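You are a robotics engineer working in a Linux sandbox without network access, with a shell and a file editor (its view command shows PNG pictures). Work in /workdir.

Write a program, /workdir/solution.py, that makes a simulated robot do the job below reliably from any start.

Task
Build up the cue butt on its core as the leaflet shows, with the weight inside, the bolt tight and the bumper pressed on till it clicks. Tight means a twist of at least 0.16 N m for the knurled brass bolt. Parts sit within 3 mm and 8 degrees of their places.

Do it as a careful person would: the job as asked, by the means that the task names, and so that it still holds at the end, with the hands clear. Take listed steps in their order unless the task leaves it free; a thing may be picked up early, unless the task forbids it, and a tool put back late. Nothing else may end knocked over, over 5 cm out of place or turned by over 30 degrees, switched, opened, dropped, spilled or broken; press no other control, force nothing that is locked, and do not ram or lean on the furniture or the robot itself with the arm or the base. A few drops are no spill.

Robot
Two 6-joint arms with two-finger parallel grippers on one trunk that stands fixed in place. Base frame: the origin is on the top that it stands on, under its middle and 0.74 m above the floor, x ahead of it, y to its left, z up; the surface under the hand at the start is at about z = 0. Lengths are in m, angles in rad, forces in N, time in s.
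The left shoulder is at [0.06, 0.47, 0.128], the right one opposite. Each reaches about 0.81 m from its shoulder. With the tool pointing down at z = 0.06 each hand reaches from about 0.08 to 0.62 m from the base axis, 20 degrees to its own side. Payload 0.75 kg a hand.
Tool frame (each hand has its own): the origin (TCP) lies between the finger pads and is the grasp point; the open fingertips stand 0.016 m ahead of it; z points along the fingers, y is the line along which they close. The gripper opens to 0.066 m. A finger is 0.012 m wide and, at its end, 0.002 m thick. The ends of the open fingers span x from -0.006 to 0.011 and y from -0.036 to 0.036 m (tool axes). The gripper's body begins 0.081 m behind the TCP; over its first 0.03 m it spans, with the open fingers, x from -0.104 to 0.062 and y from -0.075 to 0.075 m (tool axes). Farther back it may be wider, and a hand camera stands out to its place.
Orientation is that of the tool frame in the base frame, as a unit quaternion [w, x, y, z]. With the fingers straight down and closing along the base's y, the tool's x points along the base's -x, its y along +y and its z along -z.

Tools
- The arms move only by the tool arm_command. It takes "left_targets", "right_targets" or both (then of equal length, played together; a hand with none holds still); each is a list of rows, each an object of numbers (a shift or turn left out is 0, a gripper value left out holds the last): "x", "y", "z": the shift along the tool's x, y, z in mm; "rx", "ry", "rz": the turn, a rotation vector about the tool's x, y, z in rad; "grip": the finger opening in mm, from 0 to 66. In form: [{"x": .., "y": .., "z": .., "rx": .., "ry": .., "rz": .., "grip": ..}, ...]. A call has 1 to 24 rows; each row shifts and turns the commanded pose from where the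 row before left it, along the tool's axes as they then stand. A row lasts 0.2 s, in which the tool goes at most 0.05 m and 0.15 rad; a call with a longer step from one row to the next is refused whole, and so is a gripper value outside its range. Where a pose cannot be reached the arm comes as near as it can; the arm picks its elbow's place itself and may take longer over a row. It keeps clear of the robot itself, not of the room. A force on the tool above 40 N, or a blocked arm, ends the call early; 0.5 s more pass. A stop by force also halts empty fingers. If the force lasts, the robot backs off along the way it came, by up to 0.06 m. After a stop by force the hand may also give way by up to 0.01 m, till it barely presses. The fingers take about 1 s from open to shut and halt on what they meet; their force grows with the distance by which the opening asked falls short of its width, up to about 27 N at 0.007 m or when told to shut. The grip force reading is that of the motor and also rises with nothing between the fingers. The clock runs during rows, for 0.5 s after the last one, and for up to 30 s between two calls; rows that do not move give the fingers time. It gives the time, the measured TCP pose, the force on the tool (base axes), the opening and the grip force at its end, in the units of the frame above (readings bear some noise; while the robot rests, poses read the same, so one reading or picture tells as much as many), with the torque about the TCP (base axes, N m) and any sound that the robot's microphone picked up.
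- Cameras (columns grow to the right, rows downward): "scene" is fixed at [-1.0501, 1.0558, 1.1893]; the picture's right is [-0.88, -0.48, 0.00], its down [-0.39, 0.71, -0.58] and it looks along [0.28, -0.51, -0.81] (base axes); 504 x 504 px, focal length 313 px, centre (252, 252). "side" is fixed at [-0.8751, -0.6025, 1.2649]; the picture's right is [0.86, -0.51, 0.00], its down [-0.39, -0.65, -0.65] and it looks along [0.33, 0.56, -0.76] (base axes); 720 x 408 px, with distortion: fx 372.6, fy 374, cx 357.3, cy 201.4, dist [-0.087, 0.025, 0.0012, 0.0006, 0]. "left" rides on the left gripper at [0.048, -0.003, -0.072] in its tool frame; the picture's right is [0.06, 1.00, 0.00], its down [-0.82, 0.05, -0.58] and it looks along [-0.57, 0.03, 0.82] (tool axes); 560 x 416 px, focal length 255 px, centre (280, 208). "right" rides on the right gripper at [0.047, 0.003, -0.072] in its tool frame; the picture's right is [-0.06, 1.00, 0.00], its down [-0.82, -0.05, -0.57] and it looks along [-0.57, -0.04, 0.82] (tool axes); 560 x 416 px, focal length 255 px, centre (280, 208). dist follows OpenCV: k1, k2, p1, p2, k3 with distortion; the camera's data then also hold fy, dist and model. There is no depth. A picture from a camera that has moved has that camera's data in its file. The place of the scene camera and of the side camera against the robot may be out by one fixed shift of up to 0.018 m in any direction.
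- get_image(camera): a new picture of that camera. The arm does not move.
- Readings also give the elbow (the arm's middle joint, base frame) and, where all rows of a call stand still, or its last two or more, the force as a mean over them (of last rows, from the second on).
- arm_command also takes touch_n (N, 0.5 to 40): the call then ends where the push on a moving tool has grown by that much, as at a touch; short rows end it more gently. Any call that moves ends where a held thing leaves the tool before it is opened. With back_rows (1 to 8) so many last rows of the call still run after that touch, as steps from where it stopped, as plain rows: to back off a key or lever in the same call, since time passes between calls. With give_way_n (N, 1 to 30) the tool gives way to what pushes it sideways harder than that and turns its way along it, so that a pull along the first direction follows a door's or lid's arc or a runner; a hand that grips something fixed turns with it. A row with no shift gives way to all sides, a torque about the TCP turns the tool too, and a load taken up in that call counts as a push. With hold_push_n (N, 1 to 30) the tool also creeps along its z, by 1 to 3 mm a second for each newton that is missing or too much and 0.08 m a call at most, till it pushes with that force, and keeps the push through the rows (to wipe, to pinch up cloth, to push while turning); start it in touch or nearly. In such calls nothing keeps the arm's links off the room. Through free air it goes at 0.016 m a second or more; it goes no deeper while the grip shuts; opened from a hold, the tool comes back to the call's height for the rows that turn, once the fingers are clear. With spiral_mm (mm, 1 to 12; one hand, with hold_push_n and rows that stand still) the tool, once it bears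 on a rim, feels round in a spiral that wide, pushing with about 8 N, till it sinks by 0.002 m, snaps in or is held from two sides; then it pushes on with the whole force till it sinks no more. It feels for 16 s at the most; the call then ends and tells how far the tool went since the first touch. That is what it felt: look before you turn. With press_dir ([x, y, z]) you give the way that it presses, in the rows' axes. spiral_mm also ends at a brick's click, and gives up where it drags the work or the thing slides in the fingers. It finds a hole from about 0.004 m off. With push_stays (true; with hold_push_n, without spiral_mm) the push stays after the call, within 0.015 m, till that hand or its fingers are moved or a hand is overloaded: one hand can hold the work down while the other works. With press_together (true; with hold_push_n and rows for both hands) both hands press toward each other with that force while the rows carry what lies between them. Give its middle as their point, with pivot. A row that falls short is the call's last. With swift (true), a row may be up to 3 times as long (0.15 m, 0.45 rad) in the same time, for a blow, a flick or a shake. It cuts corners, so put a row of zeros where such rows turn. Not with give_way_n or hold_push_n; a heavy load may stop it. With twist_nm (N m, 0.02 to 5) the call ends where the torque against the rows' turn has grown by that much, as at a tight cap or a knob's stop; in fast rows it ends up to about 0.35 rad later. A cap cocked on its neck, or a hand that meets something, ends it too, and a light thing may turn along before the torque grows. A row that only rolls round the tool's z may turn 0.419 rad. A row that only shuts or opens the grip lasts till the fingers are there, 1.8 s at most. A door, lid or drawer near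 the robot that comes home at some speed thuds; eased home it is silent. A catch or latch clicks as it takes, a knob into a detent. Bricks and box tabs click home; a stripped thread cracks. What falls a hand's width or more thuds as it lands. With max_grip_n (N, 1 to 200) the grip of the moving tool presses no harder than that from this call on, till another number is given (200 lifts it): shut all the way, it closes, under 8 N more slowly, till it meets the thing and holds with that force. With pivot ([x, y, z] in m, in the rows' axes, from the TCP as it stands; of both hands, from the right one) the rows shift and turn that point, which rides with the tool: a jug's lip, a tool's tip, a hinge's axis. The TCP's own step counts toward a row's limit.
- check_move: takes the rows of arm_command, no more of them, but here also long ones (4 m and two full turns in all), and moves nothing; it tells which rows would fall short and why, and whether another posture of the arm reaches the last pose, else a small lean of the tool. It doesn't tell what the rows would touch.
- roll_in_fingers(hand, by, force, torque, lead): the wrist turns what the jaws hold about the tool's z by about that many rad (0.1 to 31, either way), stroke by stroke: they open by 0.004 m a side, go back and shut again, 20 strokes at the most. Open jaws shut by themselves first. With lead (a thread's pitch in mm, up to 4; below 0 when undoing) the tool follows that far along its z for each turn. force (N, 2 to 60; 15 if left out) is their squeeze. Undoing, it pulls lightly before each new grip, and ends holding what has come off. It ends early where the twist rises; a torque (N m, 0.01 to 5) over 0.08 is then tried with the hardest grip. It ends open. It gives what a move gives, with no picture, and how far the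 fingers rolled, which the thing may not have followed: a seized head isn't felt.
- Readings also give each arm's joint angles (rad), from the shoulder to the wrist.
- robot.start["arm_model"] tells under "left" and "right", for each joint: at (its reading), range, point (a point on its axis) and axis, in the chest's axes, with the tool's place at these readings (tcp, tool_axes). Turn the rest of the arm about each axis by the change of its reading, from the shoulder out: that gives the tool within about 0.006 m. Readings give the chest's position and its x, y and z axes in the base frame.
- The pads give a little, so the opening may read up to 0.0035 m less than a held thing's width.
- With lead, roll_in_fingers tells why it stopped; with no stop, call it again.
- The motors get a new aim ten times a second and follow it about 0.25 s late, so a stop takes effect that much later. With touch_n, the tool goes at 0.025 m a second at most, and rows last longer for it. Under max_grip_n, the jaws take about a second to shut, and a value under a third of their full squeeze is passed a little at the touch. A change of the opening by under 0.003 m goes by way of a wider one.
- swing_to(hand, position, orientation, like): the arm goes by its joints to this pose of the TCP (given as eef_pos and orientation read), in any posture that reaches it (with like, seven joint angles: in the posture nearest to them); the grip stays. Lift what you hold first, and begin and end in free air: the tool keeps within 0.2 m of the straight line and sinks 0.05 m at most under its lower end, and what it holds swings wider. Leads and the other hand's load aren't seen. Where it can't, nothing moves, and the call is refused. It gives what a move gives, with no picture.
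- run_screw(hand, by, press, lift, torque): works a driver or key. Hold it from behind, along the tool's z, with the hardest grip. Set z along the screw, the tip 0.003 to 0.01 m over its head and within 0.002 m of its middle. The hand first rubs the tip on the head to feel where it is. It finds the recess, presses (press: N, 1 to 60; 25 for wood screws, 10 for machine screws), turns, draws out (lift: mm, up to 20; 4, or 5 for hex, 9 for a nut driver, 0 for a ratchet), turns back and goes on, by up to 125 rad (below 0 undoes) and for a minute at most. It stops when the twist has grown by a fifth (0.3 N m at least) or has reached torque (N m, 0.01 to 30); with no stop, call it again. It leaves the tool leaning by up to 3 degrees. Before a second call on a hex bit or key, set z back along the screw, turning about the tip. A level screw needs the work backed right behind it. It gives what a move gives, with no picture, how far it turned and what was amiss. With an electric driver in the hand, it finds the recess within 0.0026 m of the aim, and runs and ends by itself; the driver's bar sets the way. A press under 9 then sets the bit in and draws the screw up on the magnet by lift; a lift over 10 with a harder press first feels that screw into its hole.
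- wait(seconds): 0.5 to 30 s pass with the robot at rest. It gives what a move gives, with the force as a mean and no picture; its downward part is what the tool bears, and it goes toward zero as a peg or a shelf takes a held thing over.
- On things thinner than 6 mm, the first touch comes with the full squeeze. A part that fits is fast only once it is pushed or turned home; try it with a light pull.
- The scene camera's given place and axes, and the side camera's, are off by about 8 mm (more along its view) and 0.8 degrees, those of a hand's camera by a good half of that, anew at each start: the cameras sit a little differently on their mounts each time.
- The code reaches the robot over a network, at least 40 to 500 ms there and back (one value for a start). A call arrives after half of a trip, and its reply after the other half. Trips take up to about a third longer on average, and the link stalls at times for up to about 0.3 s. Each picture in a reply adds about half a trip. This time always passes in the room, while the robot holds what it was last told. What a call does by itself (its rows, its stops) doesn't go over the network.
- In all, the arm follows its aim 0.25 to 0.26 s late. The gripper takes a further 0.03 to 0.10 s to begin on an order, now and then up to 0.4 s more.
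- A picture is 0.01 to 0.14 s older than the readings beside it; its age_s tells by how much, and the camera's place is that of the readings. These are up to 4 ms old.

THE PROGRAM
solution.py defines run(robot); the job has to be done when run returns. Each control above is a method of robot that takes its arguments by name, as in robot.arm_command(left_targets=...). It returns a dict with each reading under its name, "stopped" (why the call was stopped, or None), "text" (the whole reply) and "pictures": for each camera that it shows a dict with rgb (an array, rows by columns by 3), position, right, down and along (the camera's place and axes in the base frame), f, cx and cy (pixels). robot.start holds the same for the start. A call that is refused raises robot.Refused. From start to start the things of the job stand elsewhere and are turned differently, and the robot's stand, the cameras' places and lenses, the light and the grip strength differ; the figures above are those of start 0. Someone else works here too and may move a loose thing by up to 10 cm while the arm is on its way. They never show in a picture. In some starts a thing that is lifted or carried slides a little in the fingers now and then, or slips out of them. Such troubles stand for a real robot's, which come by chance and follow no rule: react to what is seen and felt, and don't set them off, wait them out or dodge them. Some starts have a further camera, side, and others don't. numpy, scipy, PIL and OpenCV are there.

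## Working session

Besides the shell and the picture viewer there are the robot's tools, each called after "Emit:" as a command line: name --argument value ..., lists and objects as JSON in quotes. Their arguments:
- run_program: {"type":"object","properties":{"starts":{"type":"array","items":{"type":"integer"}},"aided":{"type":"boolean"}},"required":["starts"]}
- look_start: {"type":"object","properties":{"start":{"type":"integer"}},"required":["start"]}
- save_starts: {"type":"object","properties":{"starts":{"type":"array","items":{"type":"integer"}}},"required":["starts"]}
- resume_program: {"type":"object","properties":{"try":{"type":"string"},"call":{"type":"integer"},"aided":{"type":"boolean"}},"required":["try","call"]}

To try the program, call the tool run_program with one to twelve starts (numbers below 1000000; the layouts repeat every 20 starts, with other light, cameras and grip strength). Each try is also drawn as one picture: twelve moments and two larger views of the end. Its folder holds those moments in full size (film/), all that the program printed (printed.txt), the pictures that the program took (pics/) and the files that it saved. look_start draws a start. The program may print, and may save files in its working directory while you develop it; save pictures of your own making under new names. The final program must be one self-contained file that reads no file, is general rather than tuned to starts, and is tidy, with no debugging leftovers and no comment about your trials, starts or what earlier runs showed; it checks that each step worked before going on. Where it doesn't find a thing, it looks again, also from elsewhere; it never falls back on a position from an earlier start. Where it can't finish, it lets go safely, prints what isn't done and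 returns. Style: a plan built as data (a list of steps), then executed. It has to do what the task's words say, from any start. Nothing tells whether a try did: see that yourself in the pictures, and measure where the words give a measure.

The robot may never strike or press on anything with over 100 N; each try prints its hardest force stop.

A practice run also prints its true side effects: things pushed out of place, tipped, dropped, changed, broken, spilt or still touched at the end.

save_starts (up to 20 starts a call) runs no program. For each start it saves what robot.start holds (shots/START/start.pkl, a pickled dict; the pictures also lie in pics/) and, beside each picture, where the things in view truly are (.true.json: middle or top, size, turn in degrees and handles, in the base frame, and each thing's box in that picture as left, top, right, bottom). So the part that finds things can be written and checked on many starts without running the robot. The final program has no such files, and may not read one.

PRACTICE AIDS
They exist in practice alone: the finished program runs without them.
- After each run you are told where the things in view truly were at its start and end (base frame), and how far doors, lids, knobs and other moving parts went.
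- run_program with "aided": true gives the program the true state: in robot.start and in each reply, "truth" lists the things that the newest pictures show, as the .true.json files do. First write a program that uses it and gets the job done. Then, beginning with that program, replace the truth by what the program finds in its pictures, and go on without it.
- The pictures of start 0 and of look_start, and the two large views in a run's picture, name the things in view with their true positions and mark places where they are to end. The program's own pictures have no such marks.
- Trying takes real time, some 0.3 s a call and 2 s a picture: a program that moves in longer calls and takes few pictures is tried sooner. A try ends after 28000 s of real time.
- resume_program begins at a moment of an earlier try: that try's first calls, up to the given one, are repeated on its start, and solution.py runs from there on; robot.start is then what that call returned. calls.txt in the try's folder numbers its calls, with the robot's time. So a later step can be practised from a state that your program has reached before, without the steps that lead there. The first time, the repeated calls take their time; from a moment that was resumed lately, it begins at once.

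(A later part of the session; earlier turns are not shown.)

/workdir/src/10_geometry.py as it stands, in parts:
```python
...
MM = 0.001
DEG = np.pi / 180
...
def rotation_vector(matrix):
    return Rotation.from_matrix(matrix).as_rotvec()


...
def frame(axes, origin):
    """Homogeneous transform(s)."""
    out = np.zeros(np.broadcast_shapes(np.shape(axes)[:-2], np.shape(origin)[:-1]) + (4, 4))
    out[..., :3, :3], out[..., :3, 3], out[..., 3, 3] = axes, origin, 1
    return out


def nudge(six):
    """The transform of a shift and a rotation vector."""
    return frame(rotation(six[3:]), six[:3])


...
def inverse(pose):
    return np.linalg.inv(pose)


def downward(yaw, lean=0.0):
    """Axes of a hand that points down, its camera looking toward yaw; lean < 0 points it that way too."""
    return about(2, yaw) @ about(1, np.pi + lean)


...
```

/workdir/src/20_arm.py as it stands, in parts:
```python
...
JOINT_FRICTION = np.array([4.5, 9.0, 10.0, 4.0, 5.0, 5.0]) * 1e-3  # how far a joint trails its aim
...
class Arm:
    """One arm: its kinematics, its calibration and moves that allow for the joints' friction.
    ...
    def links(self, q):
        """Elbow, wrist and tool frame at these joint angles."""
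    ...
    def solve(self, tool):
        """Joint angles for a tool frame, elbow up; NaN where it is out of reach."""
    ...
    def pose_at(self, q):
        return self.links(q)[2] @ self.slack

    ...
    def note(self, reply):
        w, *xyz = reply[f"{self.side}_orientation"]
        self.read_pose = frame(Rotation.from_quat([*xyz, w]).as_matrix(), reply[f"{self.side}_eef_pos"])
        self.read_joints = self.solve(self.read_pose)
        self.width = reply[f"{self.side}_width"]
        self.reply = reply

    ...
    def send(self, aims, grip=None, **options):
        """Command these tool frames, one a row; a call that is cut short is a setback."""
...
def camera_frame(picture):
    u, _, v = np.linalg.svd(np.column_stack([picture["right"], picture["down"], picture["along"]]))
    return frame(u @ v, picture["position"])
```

```bash
cd /workdir; cat src/10_geometry.py src/20_arm.py dev/rec.py dev/e3.py
```

```text
"""Build up a cue butt on its core, with two arms and their hand cameras.

The arms are first calibrated against the parts board.  Every part is a body of revolution; it is
found by its colour and then measured by fitting its outline to the pictures, before it is gripped,
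in the fingers, and on the core.  Lengths are in m and angles in rad unless said otherwise.
"""

from dataclasses import dataclass, field, replace
from functools import lru_cache

import cv2
import numpy as np
from scipy.optimize import least_squares
from scipy.spatial.transform import Rotation

MM = 0.001
DEG = np.pi / 180
X, Y, Z = np.eye(3)


class Setback(Exception):
    """A move did not turn out as planned; the step may be tried again."""


class GiveUp(Exception):
    """The job cannot be carried on."""


# ------------------------------------------------------------------------------------- geometry


def unit(v):
    return v / (np.linalg.norm(v, axis=-1, keepdims=True) + 1e-12)


def dot(a, b):
    return np.sum(a * b, axis=-1)


def length(v):
    return np.linalg.norm(v, axis=-1)


def angle_between(a, b):
    return np.arccos(np.clip(dot(unit(a), unit(b)), -1, 1))


def heading(angle):
    """Level unit vector(s) at this angle from the x axis."""
    return np.stack([np.cos(angle), np.sin(angle), np.zeros(np.shape(angle))], axis=-1)


def across(axis):
    """Two unit vectors at right angles to the axis and to each other."""
    u = unit(np.cross(axis, X if abs(axis[0]) < 0.8 else Y))
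    return u, np.cross(axis, u)


def rotation(vector):
    return Rotation.from_rotvec(vector).as_matrix()


def rotation_vector(matrix):
    return Rotation.from_matrix(matrix).as_rotvec()


def about(axis, angle):
    """Rotation(s) about a coordinate axis, given as 0, 1 or 2."""
    i, j = (axis + 1) % 3, (axis + 2) % 3
    out = np.zeros(np.shape(angle) + (3, 3))
    out[..., axis, axis] = 1
    out[..., i, i] = out[..., j, j] = np.cos(angle)
    out[..., j, i] = np.sin(angle)
    out[..., i, j] = -np.sin(angle)
    return out


def frame(axes, origin):
    """Homogeneous transform(s)."""
    out = np.zeros(np.broadcast_shapes(np.shape(axes)[:-2], np.shape(origin)[:-1]) + (4, 4))
    out[..., :3, :3], out[..., :3, 3], out[..., 3, 3] = axes, origin, 1
    return out


def nudge(six):
    """The transform of a shift and a rotation vector."""
    return frame(rotation(six[3:]), six[:3])


def shifted(pose, shift):
    return frame(pose[..., :3, :3], pose[..., :3, 3] + shift)


def apply(pose, points):
    return points @ np.swapaxes(pose[..., :3, :3], -1, -2) + (pose[..., None, :3, 3] if pose.ndim > 2 else pose[:3, 3])


def inverse(pose):
    return np.linalg.inv(pose)


def downward(yaw, lean=0.0):
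    """Axes of a hand that points down, its camera looking toward yaw; lean < 0 points it that way too."""
    return about(2, yaw) @ about(1, np.pi + lean)


def distance_to_segment(points, a, b):
    along = np.clip(dot(points - a, b - a) / dot(b - a, b - a), 0, 1)
    return length(points - a - along[..., None] * (b - a))


@dataclass(frozen=True)
class Place:
    """Where a body of revolution is: its origin and the direction of its upper end."""

    centre: np.ndarray
    axis: np.ndarray = field(default_factory=Z.copy)

    def moved(self, pose):
        return Place(apply(pose, self.centre), pose[:3, :3] @ self.axis)

    def point(self, height):
        return self.centre + height * self.axis

    @property
    def tilt(self):
        return angle_between(self.axis, Z)


# ----------------------------------------------------------------------------------------- arms

UPPER_ARM, ELBOW_SET, FOREARM, HAND = np.hypot(0.3, 0.06), np.arctan2(0.06, 0.3), 0.3, 0.2
JOINT_RANGE = np.array([[-2.6, -1.7, 0.36, -2.9, 0.3, -2.95], [2.6, 1.15, 3.0, 2.9, 2.13, 2.95]])
JOINT_FRICTION = np.array([4.5, 9.0, 10.0, 4.0, 5.0, 5.0]) * 1e-3  # how far a joint trails its aim
OPEN = 66 * MM
FINGERTIP = 16 * MM  # ahead of the tool's origin
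PAD_MIDDLE = 2.5 * MM  # along the tool's x


class Arm:
    """One arm: its kinematics, its calibration and moves that allow for the joints' friction.

    `joints` and `pose` are the true ones, that is the motors' readings with the calibration applied.
    """

    def __init__(self, robot, side):
        self.robot, self.side = robot, side
        self.sign = 1 if side == "left" else -1
        model = robot.start["arm_model"][side]
        self.shoulder = np.add(robot.start["chest position"], model["point"][1])
        self.offset = np.zeros(6)  # true joint angles less the read ones
        self.slack = np.eye(4)  # the fingers' frame in that of the wrist
        self.note(robot.start)
        self.given_mount = inverse(self.read_pose) @ camera_frame(robot.start["pictures"][side])
        self.mount = self.given_mount  # the camera in the fingers' frame
        self.aim = self.read_pose
        # A running estimate of aim less reading for each joint: a steady part and the friction.
        self.lag = np.column_stack([np.zeros(6), JOINT_FRICTION])
        self.lag_spread = np.array([np.diag([0.004, 0.4 * f]) ** 2 for f in JOINT_FRICTION])

    def links(self, q):
        """Elbow, wrist and tool frame at these joint angles."""
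        q = np.moveaxis(q, -1, 0)
        waist = about(2, q[0])
        elbow = self.shoulder + UPPER_ARM * (waist @ about(1, q[1] + ELBOW_SET))[..., 2]
        forearm = waist @ about(1, q[1] + q[2])
        wrist = elbow + FOREARM * forearm[..., 2]
        axes = forearm @ about(2, q[3]) @ about(1, q[4]) @ about(2, q[5])
        return elbow, wrist, frame(axes, wrist + HAND * axes[..., 2])

    def solve(self, tool):
        """Joint angles for a tool frame, elbow up; NaN where it is out of reach."""
        wrist = tool[..., :3, 3] - HAND * tool[..., :3, 2] - self.shoulder
        waist, out = np.arctan2(wrist[..., 1], wrist[..., 0]), length(wrist[..., :2])
        cos = (dot(wrist, wrist) - UPPER_ARM**2 - FOREARM**2) / (2 * UPPER_ARM * FOREARM)
        bend = np.arccos(np.where(np.abs(cos) <= 1, cos, np.nan))
        upper = np.arctan2(out, wrist[..., 2]) - np.arctan2(FOREARM * np.sin(bend), UPPER_ARM + FOREARM * cos)
        m = np.swapaxes(about(2, waist) @ about(1, upper + bend), -1, -2) @ tool[..., :3, :3]
        roll, spin = np.arctan2(m[..., 1, 2], m[..., 0, 2]), np.arctan2(m[..., 2, 1], -m[..., 2, 0])
        pitch = np.arccos(np.clip(m[..., 2, 2], -1, 1))
        return np.stack([waist, upper - ELBOW_SET, bend + ELBOW_SET, roll, pitch, spin], axis=-1)

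    def pose_at(self, q):
        return self.links(q)[2] @ self.slack

    def joints_for(self, pose):
        return self.solve(pose @ inverse(self.slack))

    def allows(self, q):
        read = q - self.offset
        return np.all((read >= JOINT_RANGE[0]) & (read <= JOINT_RANGE[1]), axis=-1)

    @property
    def joints(self):
        return self.read_joints + self.offset

    @property
    def pose(self):
        return self.pose_at(self.joints)

    def note(self, reply):
        w, *xyz = reply[f"{self.side}_orientation"]
        self.read_pose = frame(Rotation.from_quat([*xyz, w]).as_matrix(), reply[f"{self.side}_eef_pos"])
        self.read_joints = self.solve(self.read_pose)
        self.width = reply[f"{self.side}_width"]
        self.reply = reply

    def resync(self, reply):
        """Take up the readings after a call that leaves the aim where the tool is."""
        self.note(reply)
        self.aim = self.read_pose
        self.lag[:, 0] = 0
        self.lag_spread[:, 0, 0] += JOINT_FRICTION**2

    def send(self, aims, grip=None, **options):
        """Command these tool frames, one a row; a call that is cut short is a setback."""
        for first in range(0, len(aims), 24):
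            rows, last = [], self.aim
            for aim in aims[first : first + 24]:
                step = inverse(last) @ aim
                values = [*(step[:3, 3] / MM), *rotation_vector(step[:3, :3])]
                rows.append(dict(zip(("x", "y", "z", "rx", "ry", "rz"), map(float, values))))
                last = aim
            if grip is not None:
                rows[0]["grip"] = float(np.clip(grip / MM, 0, 66))
            reply = self.robot.arm_command(**{f"{self.side}_targets": rows}, **options)
            self.note(reply)
            self.aim = last
            if reply["stopped"] or "as far as the arm can" in reply["text"]:
                self.resync(reply)
                raise Setback(f"the {self.side} arm stopped short ({reply['stopped'] or 'out of reach'})")

    def grip(self, width, **options):
        self.send([self.aim] * 2, grip=width, **options)

    def follow(self, path, learn=True, **options):
        """Go through these joint angles, one set a row, each joint aimed ahead by its friction."""
        path = np.vstack([self.joints, path])
        steps = np.diff(path, axis=0)
        way = np.clip(steps / 0.0012, -1, 1)
        aims = path[1:] - self.offset + self.lag[:, 0] + way * self.lag[:, 1]
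        self.send(self.within_row_limits(self.links(aims)[2]), **options)
        if learn:
            self.learn_lag(aims[-1], way[-1], self.joints - path[0])

    def within_row_limits(self, aims):
        out, last = [], self.aim
        for aim in aims:
            step = inverse(last) @ aim
            six = np.r_[step[:3, 3], rotation_vector(step[:3, :3])]
            count = int(max(length(six[:3]) / 0.048, length(six[3:]) / 0.145)) + 1
            out += [last @ nudge(six * k / count) for k in range(1, count + 1)]
            last = aim
        return out

    def learn_lag(self, aim, way, moved):
        """Kalman update from the joints that slid, and so trail their aims by all of their friction."""
        for j in range(6):
            self.lag_spread[j] += np.diag([0.0005**2 + 2e-5 * length(moved), 0.0002**2 + 4e-6 * length(moved)])
            trail = aim[j] - self.read_joints[j]
            row = np.array([1.0, way[j]])
            if abs(way[j]) == 1 and abs(trail) < 0.05:
                gain = self.lag_spread[j] @ row / (row @ self.lag_spread[j] @ row + 0.0012**2)
                self.lag[j] += gain * (trail - row @ self.lag[j])
                self.lag_spread[j] -= np.outer(gain, row @ self.lag_spread[j])
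        self.lag[:, 1] = np.clip(self.lag[:, 1], 0.3 * JOINT_FRICTION, 3 * JOINT_FRICTION)

    def line_to(self, pose, step):
        """Joint angles along the straight line to a pose."""
        start = self.pose
        turn, shift = rotation_vector(pose[:3, :3] @ start[:3, :3].T), pose[:3, 3] - start[:3, 3]
        count = int(max(length(shift) / step, length(turn) / 0.1)) + 1
        share = np.arange(1, count + 1)[:, None] / count
        path = self.joints_for(frame(rotation(share * turn) @ start[:3, :3], start[:3, 3] + share * shift))
        if not np.all(np.abs(np.diff(np.vstack([self.joints, path]), axis=0)) < 1):
            raise Setback(f"the {self.side} arm cannot follow a straight line there")
        return path

    def slide(self, pose, speed=0.06, **options):
        self.follow(self.line_to(pose, speed * 0.2), **options)

    def settle(self, pose, within=0.4 * MM, point=np.zeros(3), tries=5):
        """Bring a point of the hand to where it is at this pose; height counts for less than the rest."""
        for _ in range(tries):
            miss = apply(pose, point) - apply(self.pose, point)
            turn = rotation_vector(pose[:3, :3] @ self.pose[:3, :3].T)
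            if length(miss * [1, 1, 0.4]) < within and length(turn) < 0.8 * DEG:
                break
            here = self.pose_at(self.joints + np.vstack([np.zeros(6), 1e-4 * np.eye(6)]))
            shifts = (apply(here, point[None])[1:, 0] - apply(here[0], point)).T / 1e-4
            turns = rotation_vector(here[1:, :3, :3] @ here[0, :3, :3].T).T / 1e-4
            weight = np.array([1, 1, 0.5, 0.05, 0.05, 0.03])
            thrift = np.diag([0.02, 0.15, 0.12, 0.03, 0.02, 0.005])  # spare the joints that stick most
            matrix = np.vstack([np.vstack([shifts, turns]) * weight[:, None], thrift * (length(miss) < 2 * MM)])
            change = np.linalg.lstsq(matrix, np.r_[np.r_[miss, turn] * weight, np.zeros(6)], rcond=None)[0]
            self.follow([self.joints + change] * 1)

    def look(self):
        """A picture from this hand's camera."""
        return View(self, self.robot.get_image(camera=self.side)["pictures"][self.side])


def camera_frame(picture):
    u, _, v = np.linalg.svd(np.column_stack([picture["right"], picture["down"], picture["along"]]))
    return frame(u @ v, picture["position"])


# ---- development wrapper ----
import pickle as _pk, time as _tm, traceback as _tb
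class _Rec:
    def __init__(s, robot):
        s._r = robot; s.start = robot.start; s.Refused = robot.Refused
        s.log = [dict(kind='start', res=robot.start)]; s.tag = None; s.n = 0; s.t = 0
    def __getattr__(s, name):
        def call(**k):
            res = getattr(s._r, name)(**k); s.n += 1; s.t = res.get('time_s', s.t)
            keep = {a: b for a, b in res.items() if a != 'pictures'}
            keep['pictures'] = {c: {a: b for a, b in p.items() if a != 'rgb'} for c, p in (res.get('pictures') or {}).items()}
            s.log.append(dict(kind=name, n=s.n, args=k, res=keep, tag=s.tag))
            if 'truth' in res: s.truth = res['truth']
            return res
        return call
    def save(s):
        s.log[0] = dict(kind='start', res={**s.start, 'pictures': {c: {a: b for a, b in p.items() if a != 'rgb'} for c, p in s.start['pictures'].items()}})
        _pk.dump(s.log, open('log.pkl', 'wb'))
_run = run
def run(robot):
    global REC
    REC = _Rec(robot); t = _tm.time()
    try: _run(REC)
    except Exception: print(_tb.format_exc())
    finally:
        REC.save(); print('wall', round(_tm.time() - t), 'cpu', round(_tm.process_time()), 'calls', REC.n, 'sim', REC.t)
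class View:
    def __init__(s,a,p): pass
def jmove(arm,pose,**k):
    q0,q1=arm.joints,arm.joints_for(pose)
    if not arm.allows(q1): print('no',arm.side,pose[:3,3],q1); return False
    n=int(max(length(pose[:3,3]-arm.pose[:3,3])/.04,np.abs(q1-q0).max()/.13))+1
    arm.follow(q0+(q1-q0)*(np.arange(1,n+1)[:,None]/n),**k); return True
def run(robot):
    np.set_printoptions(precision=1,suppress=True)
    arms=[Arm(robot,s) for s in('left','right')]
    for a in arms:
        p=a.pose.copy(); p[2,3]=max(p[2,3],.29); 
        if length(p[:2,3]-a.shoulder[:2])>.44: p[:2,3]=a.shoulder[:2]+.44*unit(p[:2,3]-a.shoulder[:2])
        a.slide(p,.15); jmove(a,frame(downward(0),[.33,.45*a.sign,.3]))
    for a in arms:
        g=a.sign
        for i,(x,y,yaw,lean) in enumerate([(.38,.42,0,0),(.33,.2,0,0),(.2,.18,0,0),(.08,.18,0,0),(-.03,.2,-90,0),(.22,.1,-90,0),(.3,.28,-90,0),(.36,.42,-90,0),(.3,.2,-150,0),(.25,.15,-40,-.5),(.25,.25,30,.25)]):
            T=frame(downward(yaw*DEG*g,lean),[x,y*g,.3 if lean<=0 else .26])
            try:
                if jmove(a,T):
                    e0=(a.pose-T)[:3,3]/MM; n=robot.n
                    if i in(1,5): a.settle(T); print(a.side,i,e0,(a.pose-T)[:3,3]/MM,robot.n-n,a.lag.T.ravel()*1e3)
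                    else: print(a.side,i,e0)
                    robot.tag=('survey',i); a.look()
            except Setback as e: print(e,a.reply['text'])
        a.grip(.03); robot.tag=('half',0); a.look(); a.grip(OPEN)
        jmove(a,frame(downward(0),[.33,.45*a.sign,.3]))
```

```bash
cd /workdir; cat runs/006_start0/printed.txt; cat > tools/a4.py <<'E'
import pickle,sys,numpy as np
exec(open('src/10_geometry.py').read()); exec(open('src/20_arm.py').read())
np.set_printoptions(precision=1,suppress=True,linewidth=200,sign=' ')
log=pickle.load(open(sys.argv[1]+'/log.pkl','rb'))
class R: start=log[0]['res']
arms={s:Arm(R,s) for s in('left','right')}
for e in log[1:]:
    if e['kind']!='arm_command': continue
    for s,a in arms.items():
        rows=e['args'].get(s+'_targets')
        if not rows: continue
        q0=a.read_joints; a0=a.solve(a.aim)
        for r in rows: a.aim=a.aim@nudge(np.array([r['x']*MM,r['y']*MM,r['z']*MM,r['rx'],r['ry'],r['rz']]))
        a.note(e['res']); qa=a.solve(a.aim)
        if s==sys.argv[2]: print(e['n'],len(rows),'daim',np.clip((qa-a0)*1e3,-99,99),'dq',np.clip((a.read_joints-q0)*1e3,-99,99),'trail',(qa-a.read_joints)*1e3)
print(log[5]['res']['left_joint angles'],arms['left'].solve(arms['left'].read_pose), e['res']['left_joint angles'])
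E
python tools/a4.py runs/006_start0 left
```

```text
left 0 [-1.5  0.7  0. ]
left 1 [ 1.2 -4.  -0.7] [ 0.9  0.4 -0.9] 5 [  5.2 -19.7  15.2  -7.7  -3.8   2.4   4.8   8.8   5.6   4.6   1.9   6.7]
left 2 [-1.8  2.3  0.1]
left 3 [ 1.2  0.3 -3.2]
left 4 [ 0.6  1.2 -0.2]
left 5 [ 0.5  2.1 -2.7] [-1.1  0.   0.7] 5 [  7.7 -12.7  -5.5 -13.2  -4.    3.    4.8   7.4   5.2   5.7   1.5   6.6]
left 6 [ 0.1 -2.   5.6]
left 7 [-0.4  2.6  0.1]
left 8 [-1.3 -2.8  1.7]
left 9 [ 0.8  1.3 -3.8]
left 10 [-2.  -1.9  2. ]
right 0 [ 1.8 -0.1 -1. ]
right 1 [-1.2  0.5 -0.7] [ 0.3 -0.   0.3] 5 [-0.2 -5.4  0.2 -3.7 -2.5  0.8  6.2  6.5  8.4  2.9  3.6  5.9]
right 2 [ 0.9 -0.3  0.6]
right 3 [ 0.3 -1.1 -0.6]
right 4 [-1.7 -0.6 -3.6]
right 5 [ 3.  -0.8  5.1] [-0.2  1.6 -1.6] 5 [-3.8 -5.8  3.2  9.9 -1.2 -3.5  6.9  8.4  8.4  6.5  2.5  4.4]
right 6 [-0.3 -2.  -0.9]
right 7 [ 0.4  2.2 -0.8]
right 8 [-0.6  0.7  0.3]
right 9 [ 0.5 -1.4  0.9]
right 10 [-2.9  2.2  0.6]
wall 108 cpu 1 calls 76 sim 95.3
1 1 daim [ 0. -0.  0.  0.  0. -0.] dq [ 0.8 -1.2  0.6 -2.1  0.5  0.2] trail [-0.8  1.2 -0.6  2.1 -0.5 -0.2]
2 2 daim [-79.6  75.1  26.7  -2.3 -99.  -84.8] dq [-73.4  70.3  19.4  -2.6 -99.  -77.9] trail [-7.1  5.9  6.7  2.4 -4.5 -7. ]
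5 2 daim [-83.5  99.  -99.    4.1  13.3 -83. ] dq [-85.3  99.  -99.    7.6  10.3 -85.6] trail [ -5.3   6.8 -11.1  -1.1  -1.4  -4.4]
7 6 daim [-99.   99.  -99.  -10.5  37.7 -99. ] dq [-99.   99.  -99.   -0.7  48.1 -99. ] trail [  1.8 -11.9  11.2 -10.9 -11.8  -6.7]
8 1 daim [ 13.9 -27.7  31.5  -0.9 -12.6  -1.9] dq [  2.7  -9.8  19.6  -1.5 -11.3  -5.7] trail [ 13.  -29.7  23.1 -10.3 -13.1  -2.9]
9 1 daim [ 4.4 -8.6  2.6 -2.8  2.3 12.2] dq [  5.7 -10.4   6.5   0.   -4.6  -0.3] trail [ 11.6 -28.   19.2 -13.2  -6.2   9.7]
10 1 daim [-11.6   5.5  -8.   -1.   -2.3   3.7] dq [-1.1 -0.7  1.2 -1.5 -7.7  4.5] trail [  1.1 -21.8  10.  -12.7  -0.9   8.8]
11 1 daim [ 4.4 -1.6  0.8 -0.1  5.2 -9.4] dq [-2.8 -3.5  1.1 -1.5  6.6 -1.2] trail [  8.3 -19.9   9.7 -11.4  -2.4   0.6]
12 1 daim [  6.5   8.8   6.4   4.4 -10.1   6.6] dq [ 5.9 -1.3  6.3 -1.5 -9.2 -0.4] trail [ 8.8 -9.7  9.8 -5.5 -3.4  7.6]
14 4 daim [-99.  -99.   99.    0.6 -31.8 -99. ] dq [-99.  -99.   99.    6.9 -28.  -99. ] trail [  5.7 -20.4  12.  -11.8  -7.2  -0.2]
16 3 daim [-99.  -96.2  99.   -6.   -6.2 -99. ] dq [-99.  -94.9  99.    1.1 -11.7 -99. ] trail [  5.5 -21.6   2.4 -18.8  -1.7  -1.7]
18 20 daim [-99.  -20.5   9.9  -3.7   7.3  99. ] dq [-99.  -22.7  12.   -9.3   8.7  99. ] trail [  2.9 -19.4   0.3 -13.2  -3.   10.1]
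20 7 daim [ 99.   99.  -99.    4.9  80.3  99. ] dq [ 99.   99.  -99.    3.6  74.8  99. ] trail [  8.7  -1.9 -16.1 -11.9   2.5  12.7]
21 1 daim [ -9.4   3.  -13.5  -5.6   1.7   2.5] dq [ -0.5   8.4 -22.   -2.3   8.4   7.3] trail [ -0.3  -7.3  -7.6 -15.2  -4.2   7.9]
22 1 daim [ -1.9  -7.7   4.8   7.7   4.5 -14.5] dq [-5.9  2.1 -4.   7.8  4.8 -3.5] trail [  3.7 -17.1   1.2 -15.3  -4.5  -3.1]
23 1 daim [ 8.1  2.8 -1.6 -7.6  1.4 -1.5] dq [ 0.6 -1.4  1.2 -3.9 -1.3 -0.6] trail [ 11.2 -12.9  -1.7 -19.   -1.8  -4. ]
24 1 daim [ 1.9  1.   2.2 -1.5 -1.9  2.3] dq [ 0.  0.  0.  0.  0.  0.] trail [ 13.2 -11.9   0.5 -20.5  -3.7  -1.7]
25 1 daim [ 1.2  0.   0.  -0.8  0.   0. ] dq [ 1.  -0.3  0.4 -3.5  2.9 -0.1] trail [ 13.4 -11.6   0.2 -17.8  -6.5  -1.6]
27 5 daim [ 99.  -99.   99.    6.8 -90.8  99. ] dq [ 99.  -99.   99.   -2.9 -90.5  99. ] trail [ 14.8 -17.2  15.7  -8.1  -6.8  18.5]
29 4 daim [99.  -1.8 22.3  3.7 -0.2 99. ] dq [99.  -5.6 24.6 -0.4 -0.6 99. ] trail [  3.5 -13.3  13.5  -3.9  -6.4  10.7]
31 12 daim [-99.   99.  -99.   -1.3  30.2  99. ] dq [-99.   99.  -99.    5.5  30.8  99. ] trail [  5.8  -8.4   3.  -10.6  -7.   17.7]
33 18 daim [-99. -99.  99.  99. -99. -99.] dq [-99. -99.  99.  99. -99. -99.] trail [  4.3 -19.2   5.4 -13.5  -5.4   2.1]
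35 12 daim [ 99.   70.2   0.6 -99.   99.  -99. ] dq [ 99.   50.3   6.5 -99.   99.  -99. ] trail [  9.3   0.7  -0.5 -10.6   4.7  -0.7]
37 2 daim [ 0.  0.  0.  0.  0.  0.] dq [-1.1  2.  -0.9  0.5  3.1 -1.3] trail [ 10.4  -1.4   0.5 -11.1   1.7   0.5]
39 2 daim [ 0.  0.  0.  0.  0.  0.] dq [ 0.4  2.4 -1.3 -0.2  6.  -2.7] trail [  9.9  -3.7   1.8 -10.9  -4.3   3.2]
40 10 daim [ 99.  -94.3 -78.5  99.   83.4  99. ] dq [ 99.  -89.3 -67.9  99.   80.2  99. ] trail [12.6 -8.7 -8.8 -1.5 -1.1 17.2]
[0.155, -0.093, 0.0, 1.436, -0.003, 1.806, 0.155] [-0.1 -0.3  1.6 -0.   1.8 -0.1] [0.072, -0.283, 0.0, 1.614, 0.007, 1.801, 0.068]
```

```bash
cd /workdir; cat > tools/a5.py <<'E'
import pickle,sys,numpy as np,glob
exec(open('src/10_geometry.py').read()); exec(open('src/20_arm.py').read())
np.set_printoptions(precision=2,suppress=True,linewidth=200,sign=' ')
for d in sorted(glob.glob('runs/006*'))[:4]:
  log=pickle.load(open(d+'/log.pkl','rb'))
  class R: start=log[0]['res']
  for s in('left','right'):
    a=Arm(R,s); P=[];Q=[];Qs=[];O=[];C=[]
    last=None
    for e in log[1:]:
        if e['kind']=='get_image' and s in e['res']['pictures']:
            C.append((last,camera_frame(e['res']['pictures'][s])))
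        if e['kind']!='arm_command' or not e['args'].get(s+'_targets'): continue
        a.note(e['res']); j=np.array(e['res'][s+'_joint angles']); Q.append(j[[0,1,3,4,5,6]]); Qs.append(a.read_joints); P.append(a.read_pose); last=len(Q)-1
    Q,Qs,P=map(np.array,(Q,Qs,P))
    sg=np.array([np.sign(np.polyfit(Q[:,i],Qs[:,i],1)[0]) for i in range(6)])
    D=Qs-Q*sg
    print(s,sg,'mean',D.mean(0)*1e3,'sd',D.std(0)*1e3)
    F=a.links(Q*sg+D.mean(0))[2]
    print('   pos sd',((F-P)[:,:3,3]*1e3).std(0),'rot sd',rotation_vector(F[:,:3,:3]@np.swapaxes(P[:,:3,:3],1,2)).std(0)*1e3)
    M=np.array([inverse(F[i])@c for i,c in C]); M2=np.array([inverse(P[i])@c for i,c in C])
    print('   mount',M[:,:3,3].std(0)*1e3,rotation_vector(M[:,:3,:3]@M[0,:3,:3].T).std(0)*1e3,M2[:,:3,3].std(0)*1e3,rotation_vector(M2[:,:3,:3]@M2[0,:3,:3].T).std(0)*1e3)
print(log[0]['res']['arm_model']['left']); print({k:v for k,v in log[0]['res']['pictures']['left'].items()})
E
python tools/a5.py
```

```text
left [-1.  1.  1. -1.  1. -1.] mean [ 0.38 -1.09  0.73  0.3  -0.04 -0.67] sd [ 0.9   0.78  1.06  1.19  1.01  1.15]
   pos sd [ 0.23  0.25  0.26] rot sd [ 1.06  1.04  1.4 ]
   mount [ 0.76  0.56  0.26] [ 1.33  0.92  1.42] [ 0.68  0.47  0.31] [ 1.06  0.77  1.71]
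right [ 1.  1.  1.  1.  1.  1.] mean [-0.02 -1.33  0.48  0.11  0.07  0.5 ] sd [ 0.64  0.61  1.08  1.    1.25  1.18]
   pos sd [ 0.23  0.2   0.28] rot sd [ 1.14  0.97  1.31]
   mount [ 0.5   0.51  0.2 ] [ 0.95  1.1   2.13] [ 0.43  0.46  0.23] [ 0.86  1.39  2.1 ]
left [-1.  1.  1. -1.  1. -1.] mean [-0.77 -1.75  1.61  0.23 -0.35 -1.52] sd [ 0.61  0.99  1.17  1.17  1.34  1.11]
   pos sd [ 0.19  0.2   0.33] rot sd [ 1.29  1.37  1.14]
   mount [ 0.45  0.68  0.33] [ 1.73  1.53  1.74] [ 0.39  0.74  0.3 ] [ 1.15  1.39  1.34]
right [ 1.  1.  1.  1.  1.  1.] mean [ 0.57 -1.73  1.85 -0.48  0.02  1.57] sd [ 0.91  0.82  1.08  1.21  1.2   1.04]
   pos sd [ 0.27  0.25  0.26] rot sd [ 1.14  1.27  1.19]
   mount [ 0.35  0.45  0.41] [ 1.91  1.45  2.12] [ 0.33  0.49  0.37] [ 0.99  1.06  2.11]
left [-1.  1.  1. -1.  1. -1.] mean [ 0.44 -1.75  1.34  0.27 -0.4  -0.13] sd [ 0.82  0.74  1.13  1.23  1.01  1.05]
   pos sd [ 0.21  0.22  0.22] rot sd [ 1.12  0.98  1.29]
   mount [ 0.86  0.68  0.45] [ 3.44  2.16  1.48] [ 0.8   0.66  0.42] [ 3.17  1.95  2.04]
right [ 1.  1.  1.  1.  1.  1.] mean [ 0.25 -0.96  0.84  0.07 -0.02  0.79] sd [ 0.8   0.94  1.05  0.97  1.1   1.01]
   pos sd [ 0.23  0.17  0.32] rot sd [ 0.94  1.4   1.19]
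   mount [ 0.3   0.53  0.28] [ 1.45  2.51  2.  ] [ 0.24  0.52  0.25] [ 1.38  2.26  1.84]
left [-1.  1.  1. -1.  1. -1.] mean [-0.05 -1.12  0.52  0.39  0.09 -0.8 ] sd [ 0.76  0.6   0.93  0.92  1.08  0.92]
   pos sd [ 0.19  0.24  0.23] rot sd [ 1.14  0.72  1.08]
   mount [ 0.33  0.6   0.32] [ 1.02  0.93  1.07] [ 0.35  0.53  0.28] [ 0.63  1.43  1.06]
right [ 1.  1.  1.  1.  1.  1.] mean [-0.08 -1.44  0.78  0.03  0.01  0.41] sd [ 0.67  0.67  0.91  0.96  1.06  1.06]
   pos sd [ 0.19  0.25  0.29] rot sd [ 0.9   1.12  1.2 ]
   mount [ 0.25  0.35  0.33] [ 1.84  0.68  1.12] [ 0.3   0.36  0.19] [ 1.53  0.83  0.73]
{'at': [0.00419, -0.02827, 0.0, 1.33657, -0.00105, 1.85319, 0.00244], 'range': [[-3.05433, 3.05433], [-1.81514, 1.22173], [0.0, 0.0], [0.03491, 3.10669], [-3.05433, 3.05433], [-1.8326, 2.19911], [-3.05433, 3.05433]], 'point': [[0.06, 0.47, -0.048], [0.06, 0.47, 0.0], [0.06, 0.47, 0.0], [0.1111, 0.4698, 0.3016], [0.3042, 0.469, 0.3535], [0.4008, 0.4686, 0.3794], [0.3987, 0.4687, 0.2747]], 'axis': [[0.0, 0.0, -1.0], [0.0042, 1.0, 0.0], [0.0, 0.0, 0.0], [0.0042, 1.0, 0.0], [-0.9657, 0.004, -0.2595], [0.0039, 1.0, 0.001], [0.02, -0.001, 0.9998]], 'slides': [False, False, False, False, False, False, False], 'tcp': [0.3969, 0.4688, 0.1797], 'tool_axes': [[-0.9998, 0.0006, 0.0192], [0.0006, 1.0, 0.001], [-0.0192, 0.001, -0.9998]]}
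{'position': array([ 0.35,  0.47,  0.38]), 'right': array([-0.06,  1.  ,  0.  ]), 'down': array([ 0.83,  0.05,  0.56]), 'along': array([ 0.56,  0.03, -0.83]), 'f': 254.7, 'cx': 280.0, 'cy': 208.0, 'age_s': 0.024}
```

```bash
cd /workdir; cat > dev/e4.py <<'E'
class View:
    def __init__(s,a,p): pass
def quat(T):
    x,y,z,w=Rotation.from_matrix(T[:3,:3]).as_quat(); return [float(v) for v in (w,x,y,z)]
def run(robot):
    np.set_printoptions(precision=1,suppress=True)
    a=Arm(robot,'left'); rng=np.random.default_rng(0)
    T=frame(downward(-70*DEG),[.22,.08,.26])
    r=robot.swing_to(hand='left',position=[float(v) for v in T[:3,3]],orientation=quat(T)); a.note(r); a.aim=T; print(r['text'][:600])
    q0=a.solve(T)
    def go(qs,tag):
        robot.tag=(tag,np.array(qs)); a.send(list(a.links(np.array(qs))[2]))
    def wait(s): robot.tag=('wait',s); robot.wait(seconds=s)
    B=JOINT_FRICTION
    wait(2)
    for sg in (1,-1,1):
        base=q0+sg*.03
        go([base],'ramp'); wait(.5); wait(.5); wait(2)
        for k in range(1,5):
            go([base+sg*k*.002]*2,'step')
        wait(2)
        for k in range(1,9):
            go([base+sg*(.008-k*.003)]*2,'back')
    for t in range(8):
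        go([q0+rng.choice([-1,1],6)*.025]*2,'away')
        n=(10,20)[t%2]
        go([q0+B*2*(1-k/n)*(-1)**(k//(1+t%2)) for k in range(n+1)],'dither%d'%n); wait(1)
    p=robot.get_image(camera='left')['pictures']['left']; print({k:repr(list(v) if k in('position','right') else v) for k,v in p.items() if k!='rgb'})
E
cat src/10_geometry.py src/20_arm.py dev/e4.py dev/rec.py > solution.py
```

```text
(no output)
```

Emit:
run_program --starts '[2]'

```text
start 2: the program ran to its end; ended at 115 s after 78 calls; force stops 0; side effects: none; picture: runs/007_start2/film.png
truly, at the start (base frame, m): butt core holder middle [0.303, 0.04, 0.092], turned -90.0 degrees; black ring middle [0.268, 0.155, 0.02], turned -90.0 degrees; checked ring middle [0.268, 0.218, 0.021], turned -90.0 degrees; black ring middle [0.333, 0.155, 0.02], turned -90.0 degrees; brown burl sleeve middle [0.338, 0.379, 0.025], turned -156.0 degrees; black ring middle [0.268, -0.075, 0.02], turned -90.0 degrees; checked ring middle [0.268, -0.138, 0.021], turned -90.0 degrees; black ring middle [0.333, -0.075, 0.02], turned -90.0 degrees; red ring middle [0.333, 0.218, 0.02], turned -90.0 degrees; white butt cap middle [0.407, 0.011, 0.019], turned -1.0 degrees; steel balance weight middle [0.421, 0.235, 0.02], turned 113.0 degrees; knurled brass bolt middle [0.391, -0.241, 0.013], turned -85.0 degrees; rubber bumper middle [0.161, 0.07, 0.009], turned 70.0 degrees; blue ring middle [0.288, 0.281, 0.02], turned -90.0 degrees; cue butt board middle [0.318, 0.04, 0.013], turned -90.0 degrees; cue butt leaflet middle [0.604, 0.026, 0.133], turned -84.0 degrees
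truly, at the end (base frame, m): butt core holder middle [0.303, 0.04, 0.092], turned -90.0 degrees; black ring middle [0.268, 0.155, 0.02], turned -90.0 degrees; checked ring middle [0.268, 0.218, 0.021], turned -90.0 degrees; black ring middle [0.333, 0.155, 0.02], turned -90.0 degrees; brown burl sleeve middle [0.338, 0.379, 0.025], turned -156.0 degrees; black ring middle [0.268, -0.075, 0.02], turned -90.0 degrees; checked ring middle [0.268, -0.138, 0.021], turned -90.0 degrees; black ring middle [0.333, -0.075, 0.02], turned -90.0 degrees; red ring middle [0.333, 0.218, 0.02], turned -90.0 degrees; white butt cap middle [0.407, 0.011, 0.019], turned -1.0 degrees; steel balance weight middle [0.421, 0.235, 0.02], turned 113.0 degrees; knurled brass bolt middle [0.391, -0.241, 0.013], turned -85.0 degrees; rubber bumper middle [0.161, 0.07, 0.009], turned 70.0 degrees; cue butt board middle [0.318, 0.04, 0.013], turned -90.0 degrees; blue ring middle [0.288, 0.281, 0.02], turned -90.0 degrees; cue butt leaflet middle [0.604, 0.026, 0.133], turned -84.0 degrees
time_s: 1.5
left_eef_pos: [0.2201, 0.0813, 0.2518]
left_orientation: [-0.012, 0.569, 0.822, 0.008]
left_ft_force: [-5.0, 10.4, -5.8]
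left_torque: [-0.12, 0.01, 0.12]
left_width: 0.0658
left_gripper_force: 0.1
left_joint angles: [1.18, 0.241, 0.0, 1.175, 0.0, 1.754, -0.031]
left_elbow: [0.1085, 0.3517, 0.4044]
right_eef_pos: [0.328, -0.1277, 0.2324]
right_orientation: [-0.007, -0.003, 1.0, -0.01]
right_ft_force: [0.8, 1.0, 1.6]
right_torque: [-0.05, 0.08, 0.02]
right_width: 0.0659
right_gripper_force: 0.1
right_joint angles: [0.906, 0.284, 0.0, 1.178, 0.0, 1.703, 0.899]
right_elbow: [0.147, -0.
{'position': '[np.float64(0.2024), np.float64(0.1213), np.float64(0.3227)]', 'right': '[np.float64(0.9195), np.float64(0.3931), np.float64(0.0032)]', 'down': 'array([ 0.3, -0.8,  0.6])', 'along': 'array([ 0.2, -0.5, -0.8])', 'f': '254.7', 'cx': '280.0', 'cy': '208.0', 'age_s': '0.095'}
wall 115 cpu 1 calls 78 sim 114.8
```

```bash
cd /workdir; cat > tools/a6.py <<'E'
import pickle,sys,numpy as np,glob
exec(open('src/10_geometry.py').read()); exec(open('src/20_arm.py').read())
np.set_printoptions(precision=1,suppress=True,linewidth=200,sign=' ',formatter={'float':lambda v:'%5.1f'%v})
log=pickle.load(open('runs/007_start2/log.pkl','rb'))
class R: start=log[0]['res']
a=Arm(R,'left'); T=frame(downward(-70*DEG),[.22,.08,.26]); q0=a.solve(T); aim=q0
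sg=np.array([-1,1,1,-1,1,-1]); TT=[];TR=[]
for e in log[1:-1]:
    r=e['res']; a.note(r); q=np.array(r['left_joint angles'])[[0,1,3,4,5,6]]*sg
    if e['kind']=='arm_command': aim=e['tag'][1][-1]
    P=a.pose_at(a.joints+np.vstack([np.zeros(6),1e-4*np.eye(6)]))
    J=np.vstack([(P[1:,:3,3]-P[0,:3,3]).T/1e-4,rotation_vector(P[1:,:3,:3]@P[0,:3,:3].T).T/1e-4])
    tau=J.T@np.r_[r.get('left_mean force',r['left_ft_force']),r['left_torque']]
    TT.append(tau);TR.append(aim-q)
    if e['n']<22 or e['n']>52: print('%-8s'%(e['tag'] or [''])[0],'aim',(aim-q0)*1e3,'q',(q-q0)*1e3,'p',(a.read_pose-T)[:3,3]*1e3)
TT,TR=np.array(TT),np.array(TR)
for j in range(6):
    p=np.polyfit(TR[:,j],TT[:,j],1); print(j,p,np.std(TT[:,j]-np.polyval(p,TR[:,j]))/np.std(TT[:,j]))
K=np.array([-np.polyfit(TR[:,j],TT[:,j],1)[0] for j in range(6)]); C=J@np.diag(1/K)@J.T; print('mm/N',np.diag(C)[:3]*1e3)
E
python tools/a6.py
```

```text
         aim [  0.0   0.0   0.0   0.0   0.0   0.0] q [  0.9  13.2  10.7   0.0   4.6  -9.9] p [  0.1   1.3  -8.2]
wait     aim [  0.0   0.0   0.0   0.0   0.0   0.0] q [  0.9  15.2   8.7   0.0   4.6  -7.9] p [  0.3   1.1  -8.0]
ramp     aim [ 30.0  30.0  30.0  30.0  30.0  30.0] q [ 26.9  36.2  31.7  26.0  23.6  22.1] p [ 13.0  11.9 -23.0]
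wait     aim [ 30.0  30.0  30.0  30.0  30.0  30.0] q [ 26.9  39.2  31.7  26.0  28.6  24.1] p [ 13.0  12.8 -24.2]
wait     aim [ 30.0  30.0  30.0  30.0  30.0  30.0] q [ 26.9  39.2  31.7  26.0  28.6  24.1] p [ 13.0  12.9 -24.4]
wait     aim [ 30.0  30.0  30.0  30.0  30.0  30.0] q [ 26.9  39.2  32.7  26.0  28.6  24.1] p [ 13.0  12.8 -24.9]
step     aim [ 32.0  32.0  32.0  32.0  32.0  32.0] q [ 28.9  39.2  39.7  33.0  28.6  27.1] p [ 14.3  14.8 -27.1]
step     aim [ 34.0  34.0  34.0  34.0  34.0  34.0] q [ 28.9  39.2  39.7  33.0  28.6  27.1] p [ 14.3  15.0 -27.3]
step     aim [ 36.0  36.0  36.0  36.0  36.0  36.0] q [ 32.9  46.2  39.7  33.0  35.6  29.1] p [ 14.9  16.0 -29.8]
step     aim [ 38.0  38.0  38.0  38.0  38.0  38.0] q [ 33.9  46.2  43.7  35.0  35.6  31.1] p [ 15.5  16.8 -30.4]
wait     aim [ 38.0  38.0  38.0  38.0  38.0  38.0] q [ 33.9  46.2  43.7  35.0  37.6  31.1] p [ 15.6  16.9 -30.8]
back     aim [ 35.0  35.0  35.0  35.0  35.0  35.0] q [ 33.9  46.2  43.7  35.0  37.6  31.1] p [ 15.8  17.0 -30.8]
back     aim [ 32.0  32.0  32.0  32.0  32.0  32.0] q [ 33.9  46.2  43.7  31.0  37.6  32.1] p [ 15.2  16.7 -30.8]
back     aim [ 29.0  29.0  29.0  29.0  29.0  29.0] q [ 33.9  46.2  41.7  28.0  32.6  32.1] p [ 14.9  15.3 -31.1]
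back     aim [ 26.0  26.0  26.0  26.0  26.0  26.0] q [ 30.9  46.2  41.7  26.0  22.6  31.1] p [ 14.3  13.0 -30.9]
back     aim [ 23.0  23.0  23.0  23.0  23.0  23.0] q [ 26.9  46.2  38.7  23.0  20.6  27.1] p [ 13.0  11.0 -29.8]
back     aim [ 20.0  20.0  20.0  20.0  20.0  20.0] q [ 23.9  46.2  34.7  21.0  20.6  24.1] p [ 11.5   9.6 -29.0]
back     aim [ 17.0  17.0  17.0  17.0  17.0  17.0] q [ 19.9  46.2  31.7  17.0  18.6  22.1] p [  9.9   8.2 -27.6]
back     aim [ 14.0  14.0  14.0  14.0  14.0  14.0] q [ 16.9  46.2  29.7  16.0  13.6  18.1] p [  8.5   6.3 -27.4]
ramp     aim [-30.0 -30.0 -30.0 -30.0 -30.0 -30.0] q [-32.1   1.2 -12.3 -24.0 -25.4 -26.9] p [-14.6 -12.5   4.1]
wait     aim [-30.0 -30.0 -30.0 -30.0 -30.0 -30.0] q [-32.1   1.2 -16.3 -24.0 -25.4 -28.9] p [-14.7 -13.0   5.3]
back     aim [ 14.0  14.0  14.0  14.0  14.0  14.0] q [ 14.9  43.2  29.7  12.0   8.6  18.1] p [  7.7   5.3 -26.2]
away     aim [ 25.0  25.0  25.0 -25.0 -25.0 -25.0] q [ 19.9  43.2  29.7 -24.0 -28.4 -17.9] p [  5.7  -3.9 -26.6]
dither10 aim [  0.0   0.0   0.0   0.0   0.0   0.0] q [  0.9  27.2   8.7  -2.0  -4.4   1.1] p [  1.5  -1.9 -13.2]
wait     aim [  0.0   0.0   0.0   0.0   0.0   0.0] q [  0.9  25.2   8.7  -2.0  -4.4   1.1] p [  1.4  -1.8 -13.1]
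away     aim [-25.0 -25.0 -25.0  25.0  25.0  25.0] q [-23.1  -0.8   3.7  24.0  15.6  17.1] p [ -5.9   2.0  -0.3]
dither20 aim [  0.0   0.0   0.0   0.0   0.0   0.0] q [ -1.1  18.2  11.7   2.0  -5.4   1.1] p [  0.8  -1.2 -10.5]
wait     aim [  0.0   0.0   0.0   0.0   0.0   0.0] q [ -1.1  18.2  11.7   2.0  -5.4   1.1] p [  0.7  -1.2 -10.5]
away     aim [ 25.0  25.0  25.0  25.0  25.0  25.0] q [ 21.9  34.2  24.7  19.0  23.6  20.1] p [ 10.1   9.3 -20.8]
dither10 aim [  0.0   0.0   0.0   0.0   0.0   0.0] q [ -1.1  25.2  11.7   0.0  -2.4  -0.9] p [  0.5  -1.3 -13.1]
wait     aim [  0.0   0.0   0.0   0.0   0.0   0.0] q [ -1.1  23.2  11.7   0.0  -2.4  -0.9] p [  0.5  -1.3 -12.9]
away     aim [ 25.0  25.0 -25.0  25.0  25.0 -25.0] q [ 21.9  30.2  -2.3  23.0  18.6 -19.9] p [ 12.5   5.1 -12.1]
dither20 aim [  0.0   0.0   0.0   0.0   0.0   0.0] q [ -1.1  20.2  13.7   0.0  -5.4   1.1] p [  0.5  -1.0 -11.8]
wait     aim [  0.0   0.0   0.0   0.0   0.0   0.0] q [ -1.1  20.2  13.7   0.0  -5.4   1.1] p [  0.5  -0.9 -11.7]
away     aim [-25.0  25.0  25.0 -25.0  25.0  25.0] q [-22.1  30.2  24.7 -24.0  20.6  24.1] p [-14.3  -0.6 -19.8]
dither10 aim [  0.0   0.0   0.0   0.0   0.0   0.0] q [ -2.1  25.2  10.7  -2.0  -2.4   3.1] p [ -0.1  -1.9 -13.4]
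wait     aim [  0.0   0.0   0.0   0.0   0.0   0.0] q [ -2.1  25.2  10.7  -2.0  -2.4   3.1] p [ -0.1  -1.8 -13.2]
away     aim [ 25.0 -25.0 -25.0  25.0 -25.0  25.0] q [ 19.9   6.2  -9.3  23.0 -19.4  20.1] p [ 14.6   0.0   0.2]
dither20 aim [  0.0   0.0   0.0   0.0   0.0   0.0] q [ -2.1  20.2  10.7   2.0  -0.4   4.1] p [ -0.2  -0.8 -10.7]
wait     aim [  0.0   0.0   0.0   0.0   0.0   0.0] q [ -2.1  20.2   8.7   2.0   1.6   4.1] p [ -0.1  -0.7 -10.5]
away     aim [-25.0 -25.0 -25.0 -25.0 -25.0 -25.0] q [-23.1   2.2  -3.3 -21.0 -25.4 -17.9] p [-10.8 -10.2   0.9]
dither10 aim [  0.0   0.0   0.0   0.0   0.0   0.0] q [ -2.1  11.2  10.7   2.0  -2.4   1.1] p [ -0.5  -0.2  -7.7]
wait     aim [  0.0   0.0   0.0   0.0   0.0   0.0] q [ -2.1  11.2  10.7   2.0  -2.4   1.1] p [ -0.5  -0.2  -7.7]
away     aim [-25.0 -25.0 -25.0  25.0  25.0  25.0] q [-25.1   2.2  -3.3  26.0  20.6  22.1] p [ -6.2   1.4   0.6]
dither20 aim [  0.0   0.0   0.0   0.0   0.0   0.0] q [ -1.1  16.2   8.7   3.0   1.6   4.1] p [  0.1   0.0  -8.8]
wait     aim [  0.0   0.0   0.0   0.0   0.0   0.0] q [ -2.1  16.2   8.7   3.0   1.6   4.1] p [  0.0   0.0  -8.8]
0 [-35.5   0.0] 0.8570946281874405
1 [-98.5  -1.6] 0.6251810954236577
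2 [-92.9  -0.8] 0.8728553188592841
3 [-24.0  -0.0] 0.895463296155343
4 [-102.3  -0.0] 0.8918801576032657
5 [-14.0  -0.0] 0.5725253071521477
mm/N [  5.8   1.6   2.7]
```

```bash
cd /workdir; cat > dev/e5.py <<'E'
class View:
    def __init__(s,a,p): pass
def quat(T):
    x,y,z,w=Rotation.from_matrix(T[:3,:3]).as_quat(); return [float(v) for v in (w,x,y,z)]
def run(robot):
    np.set_printoptions(precision=2,suppress=True)
    a=Arm(robot,'left'); rng=np.random.default_rng(0)
    T=frame(downward(-70*DEG),[.22,.08,.26])
    r=robot.swing_to(hand='left',position=[float(v) for v in T[:3,3]],orientation=quat(T)); a.note(r); a.aim=T
    q0=a.solve(T)
    def go(qs,tag):
        robot.tag=(tag,np.array(qs)); a.send(list(a.links(np.array(qs))[2]))
    for name,back,use,prof in [('all',[.015,-.04,-.03,.015,.015,0],[1,0,0,0,1,0],[1,1,0,0,0,0]),('allslow',[.015,-.04,-.03,.015,.015,0],[1,0,0,0,1,0],[1,1,.6,.3,.1,0,0,0]),('wrist',[0,0,0,.018,.018,0],[0,0,0,1,1,0],[1,1,0,0,0,0]),('wristbig',[0,0,0,.035,.035,0],[0,0,0,1,1,0],[1,1,0,0,0,0]),('waistpitch',[.018,0,0,0,-.025,0],[1,0,0,0,1,0],[1,1,0,0,0,0])]:
        E=[];W=[]
        for t in range(10):
            q=q0+rng.uniform(-.004,.004,6)*use
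            go([q+np.array(back)*s for s in prof],name); E.append((a.read_pose-a.links(q)[2])[:3,3]/MM)
            if t%3==0: a.note(robot.wait(seconds=1.5)); W.append((a.read_pose-a.links(q)[2])[:3,3]/MM-E[-1])
        E=np.array(E); print(name,'sd',E[1:].std(0),'diff',np.diff(E[1:],axis=0).std(0),'first',E[0]-E[1:].mean(0),'creep',np.abs(W).mean(0))
E
cat src/10_geometry.py src/20_arm.py dev/e5.py dev/rec.py > solution.py
```

```text
(no output)
```

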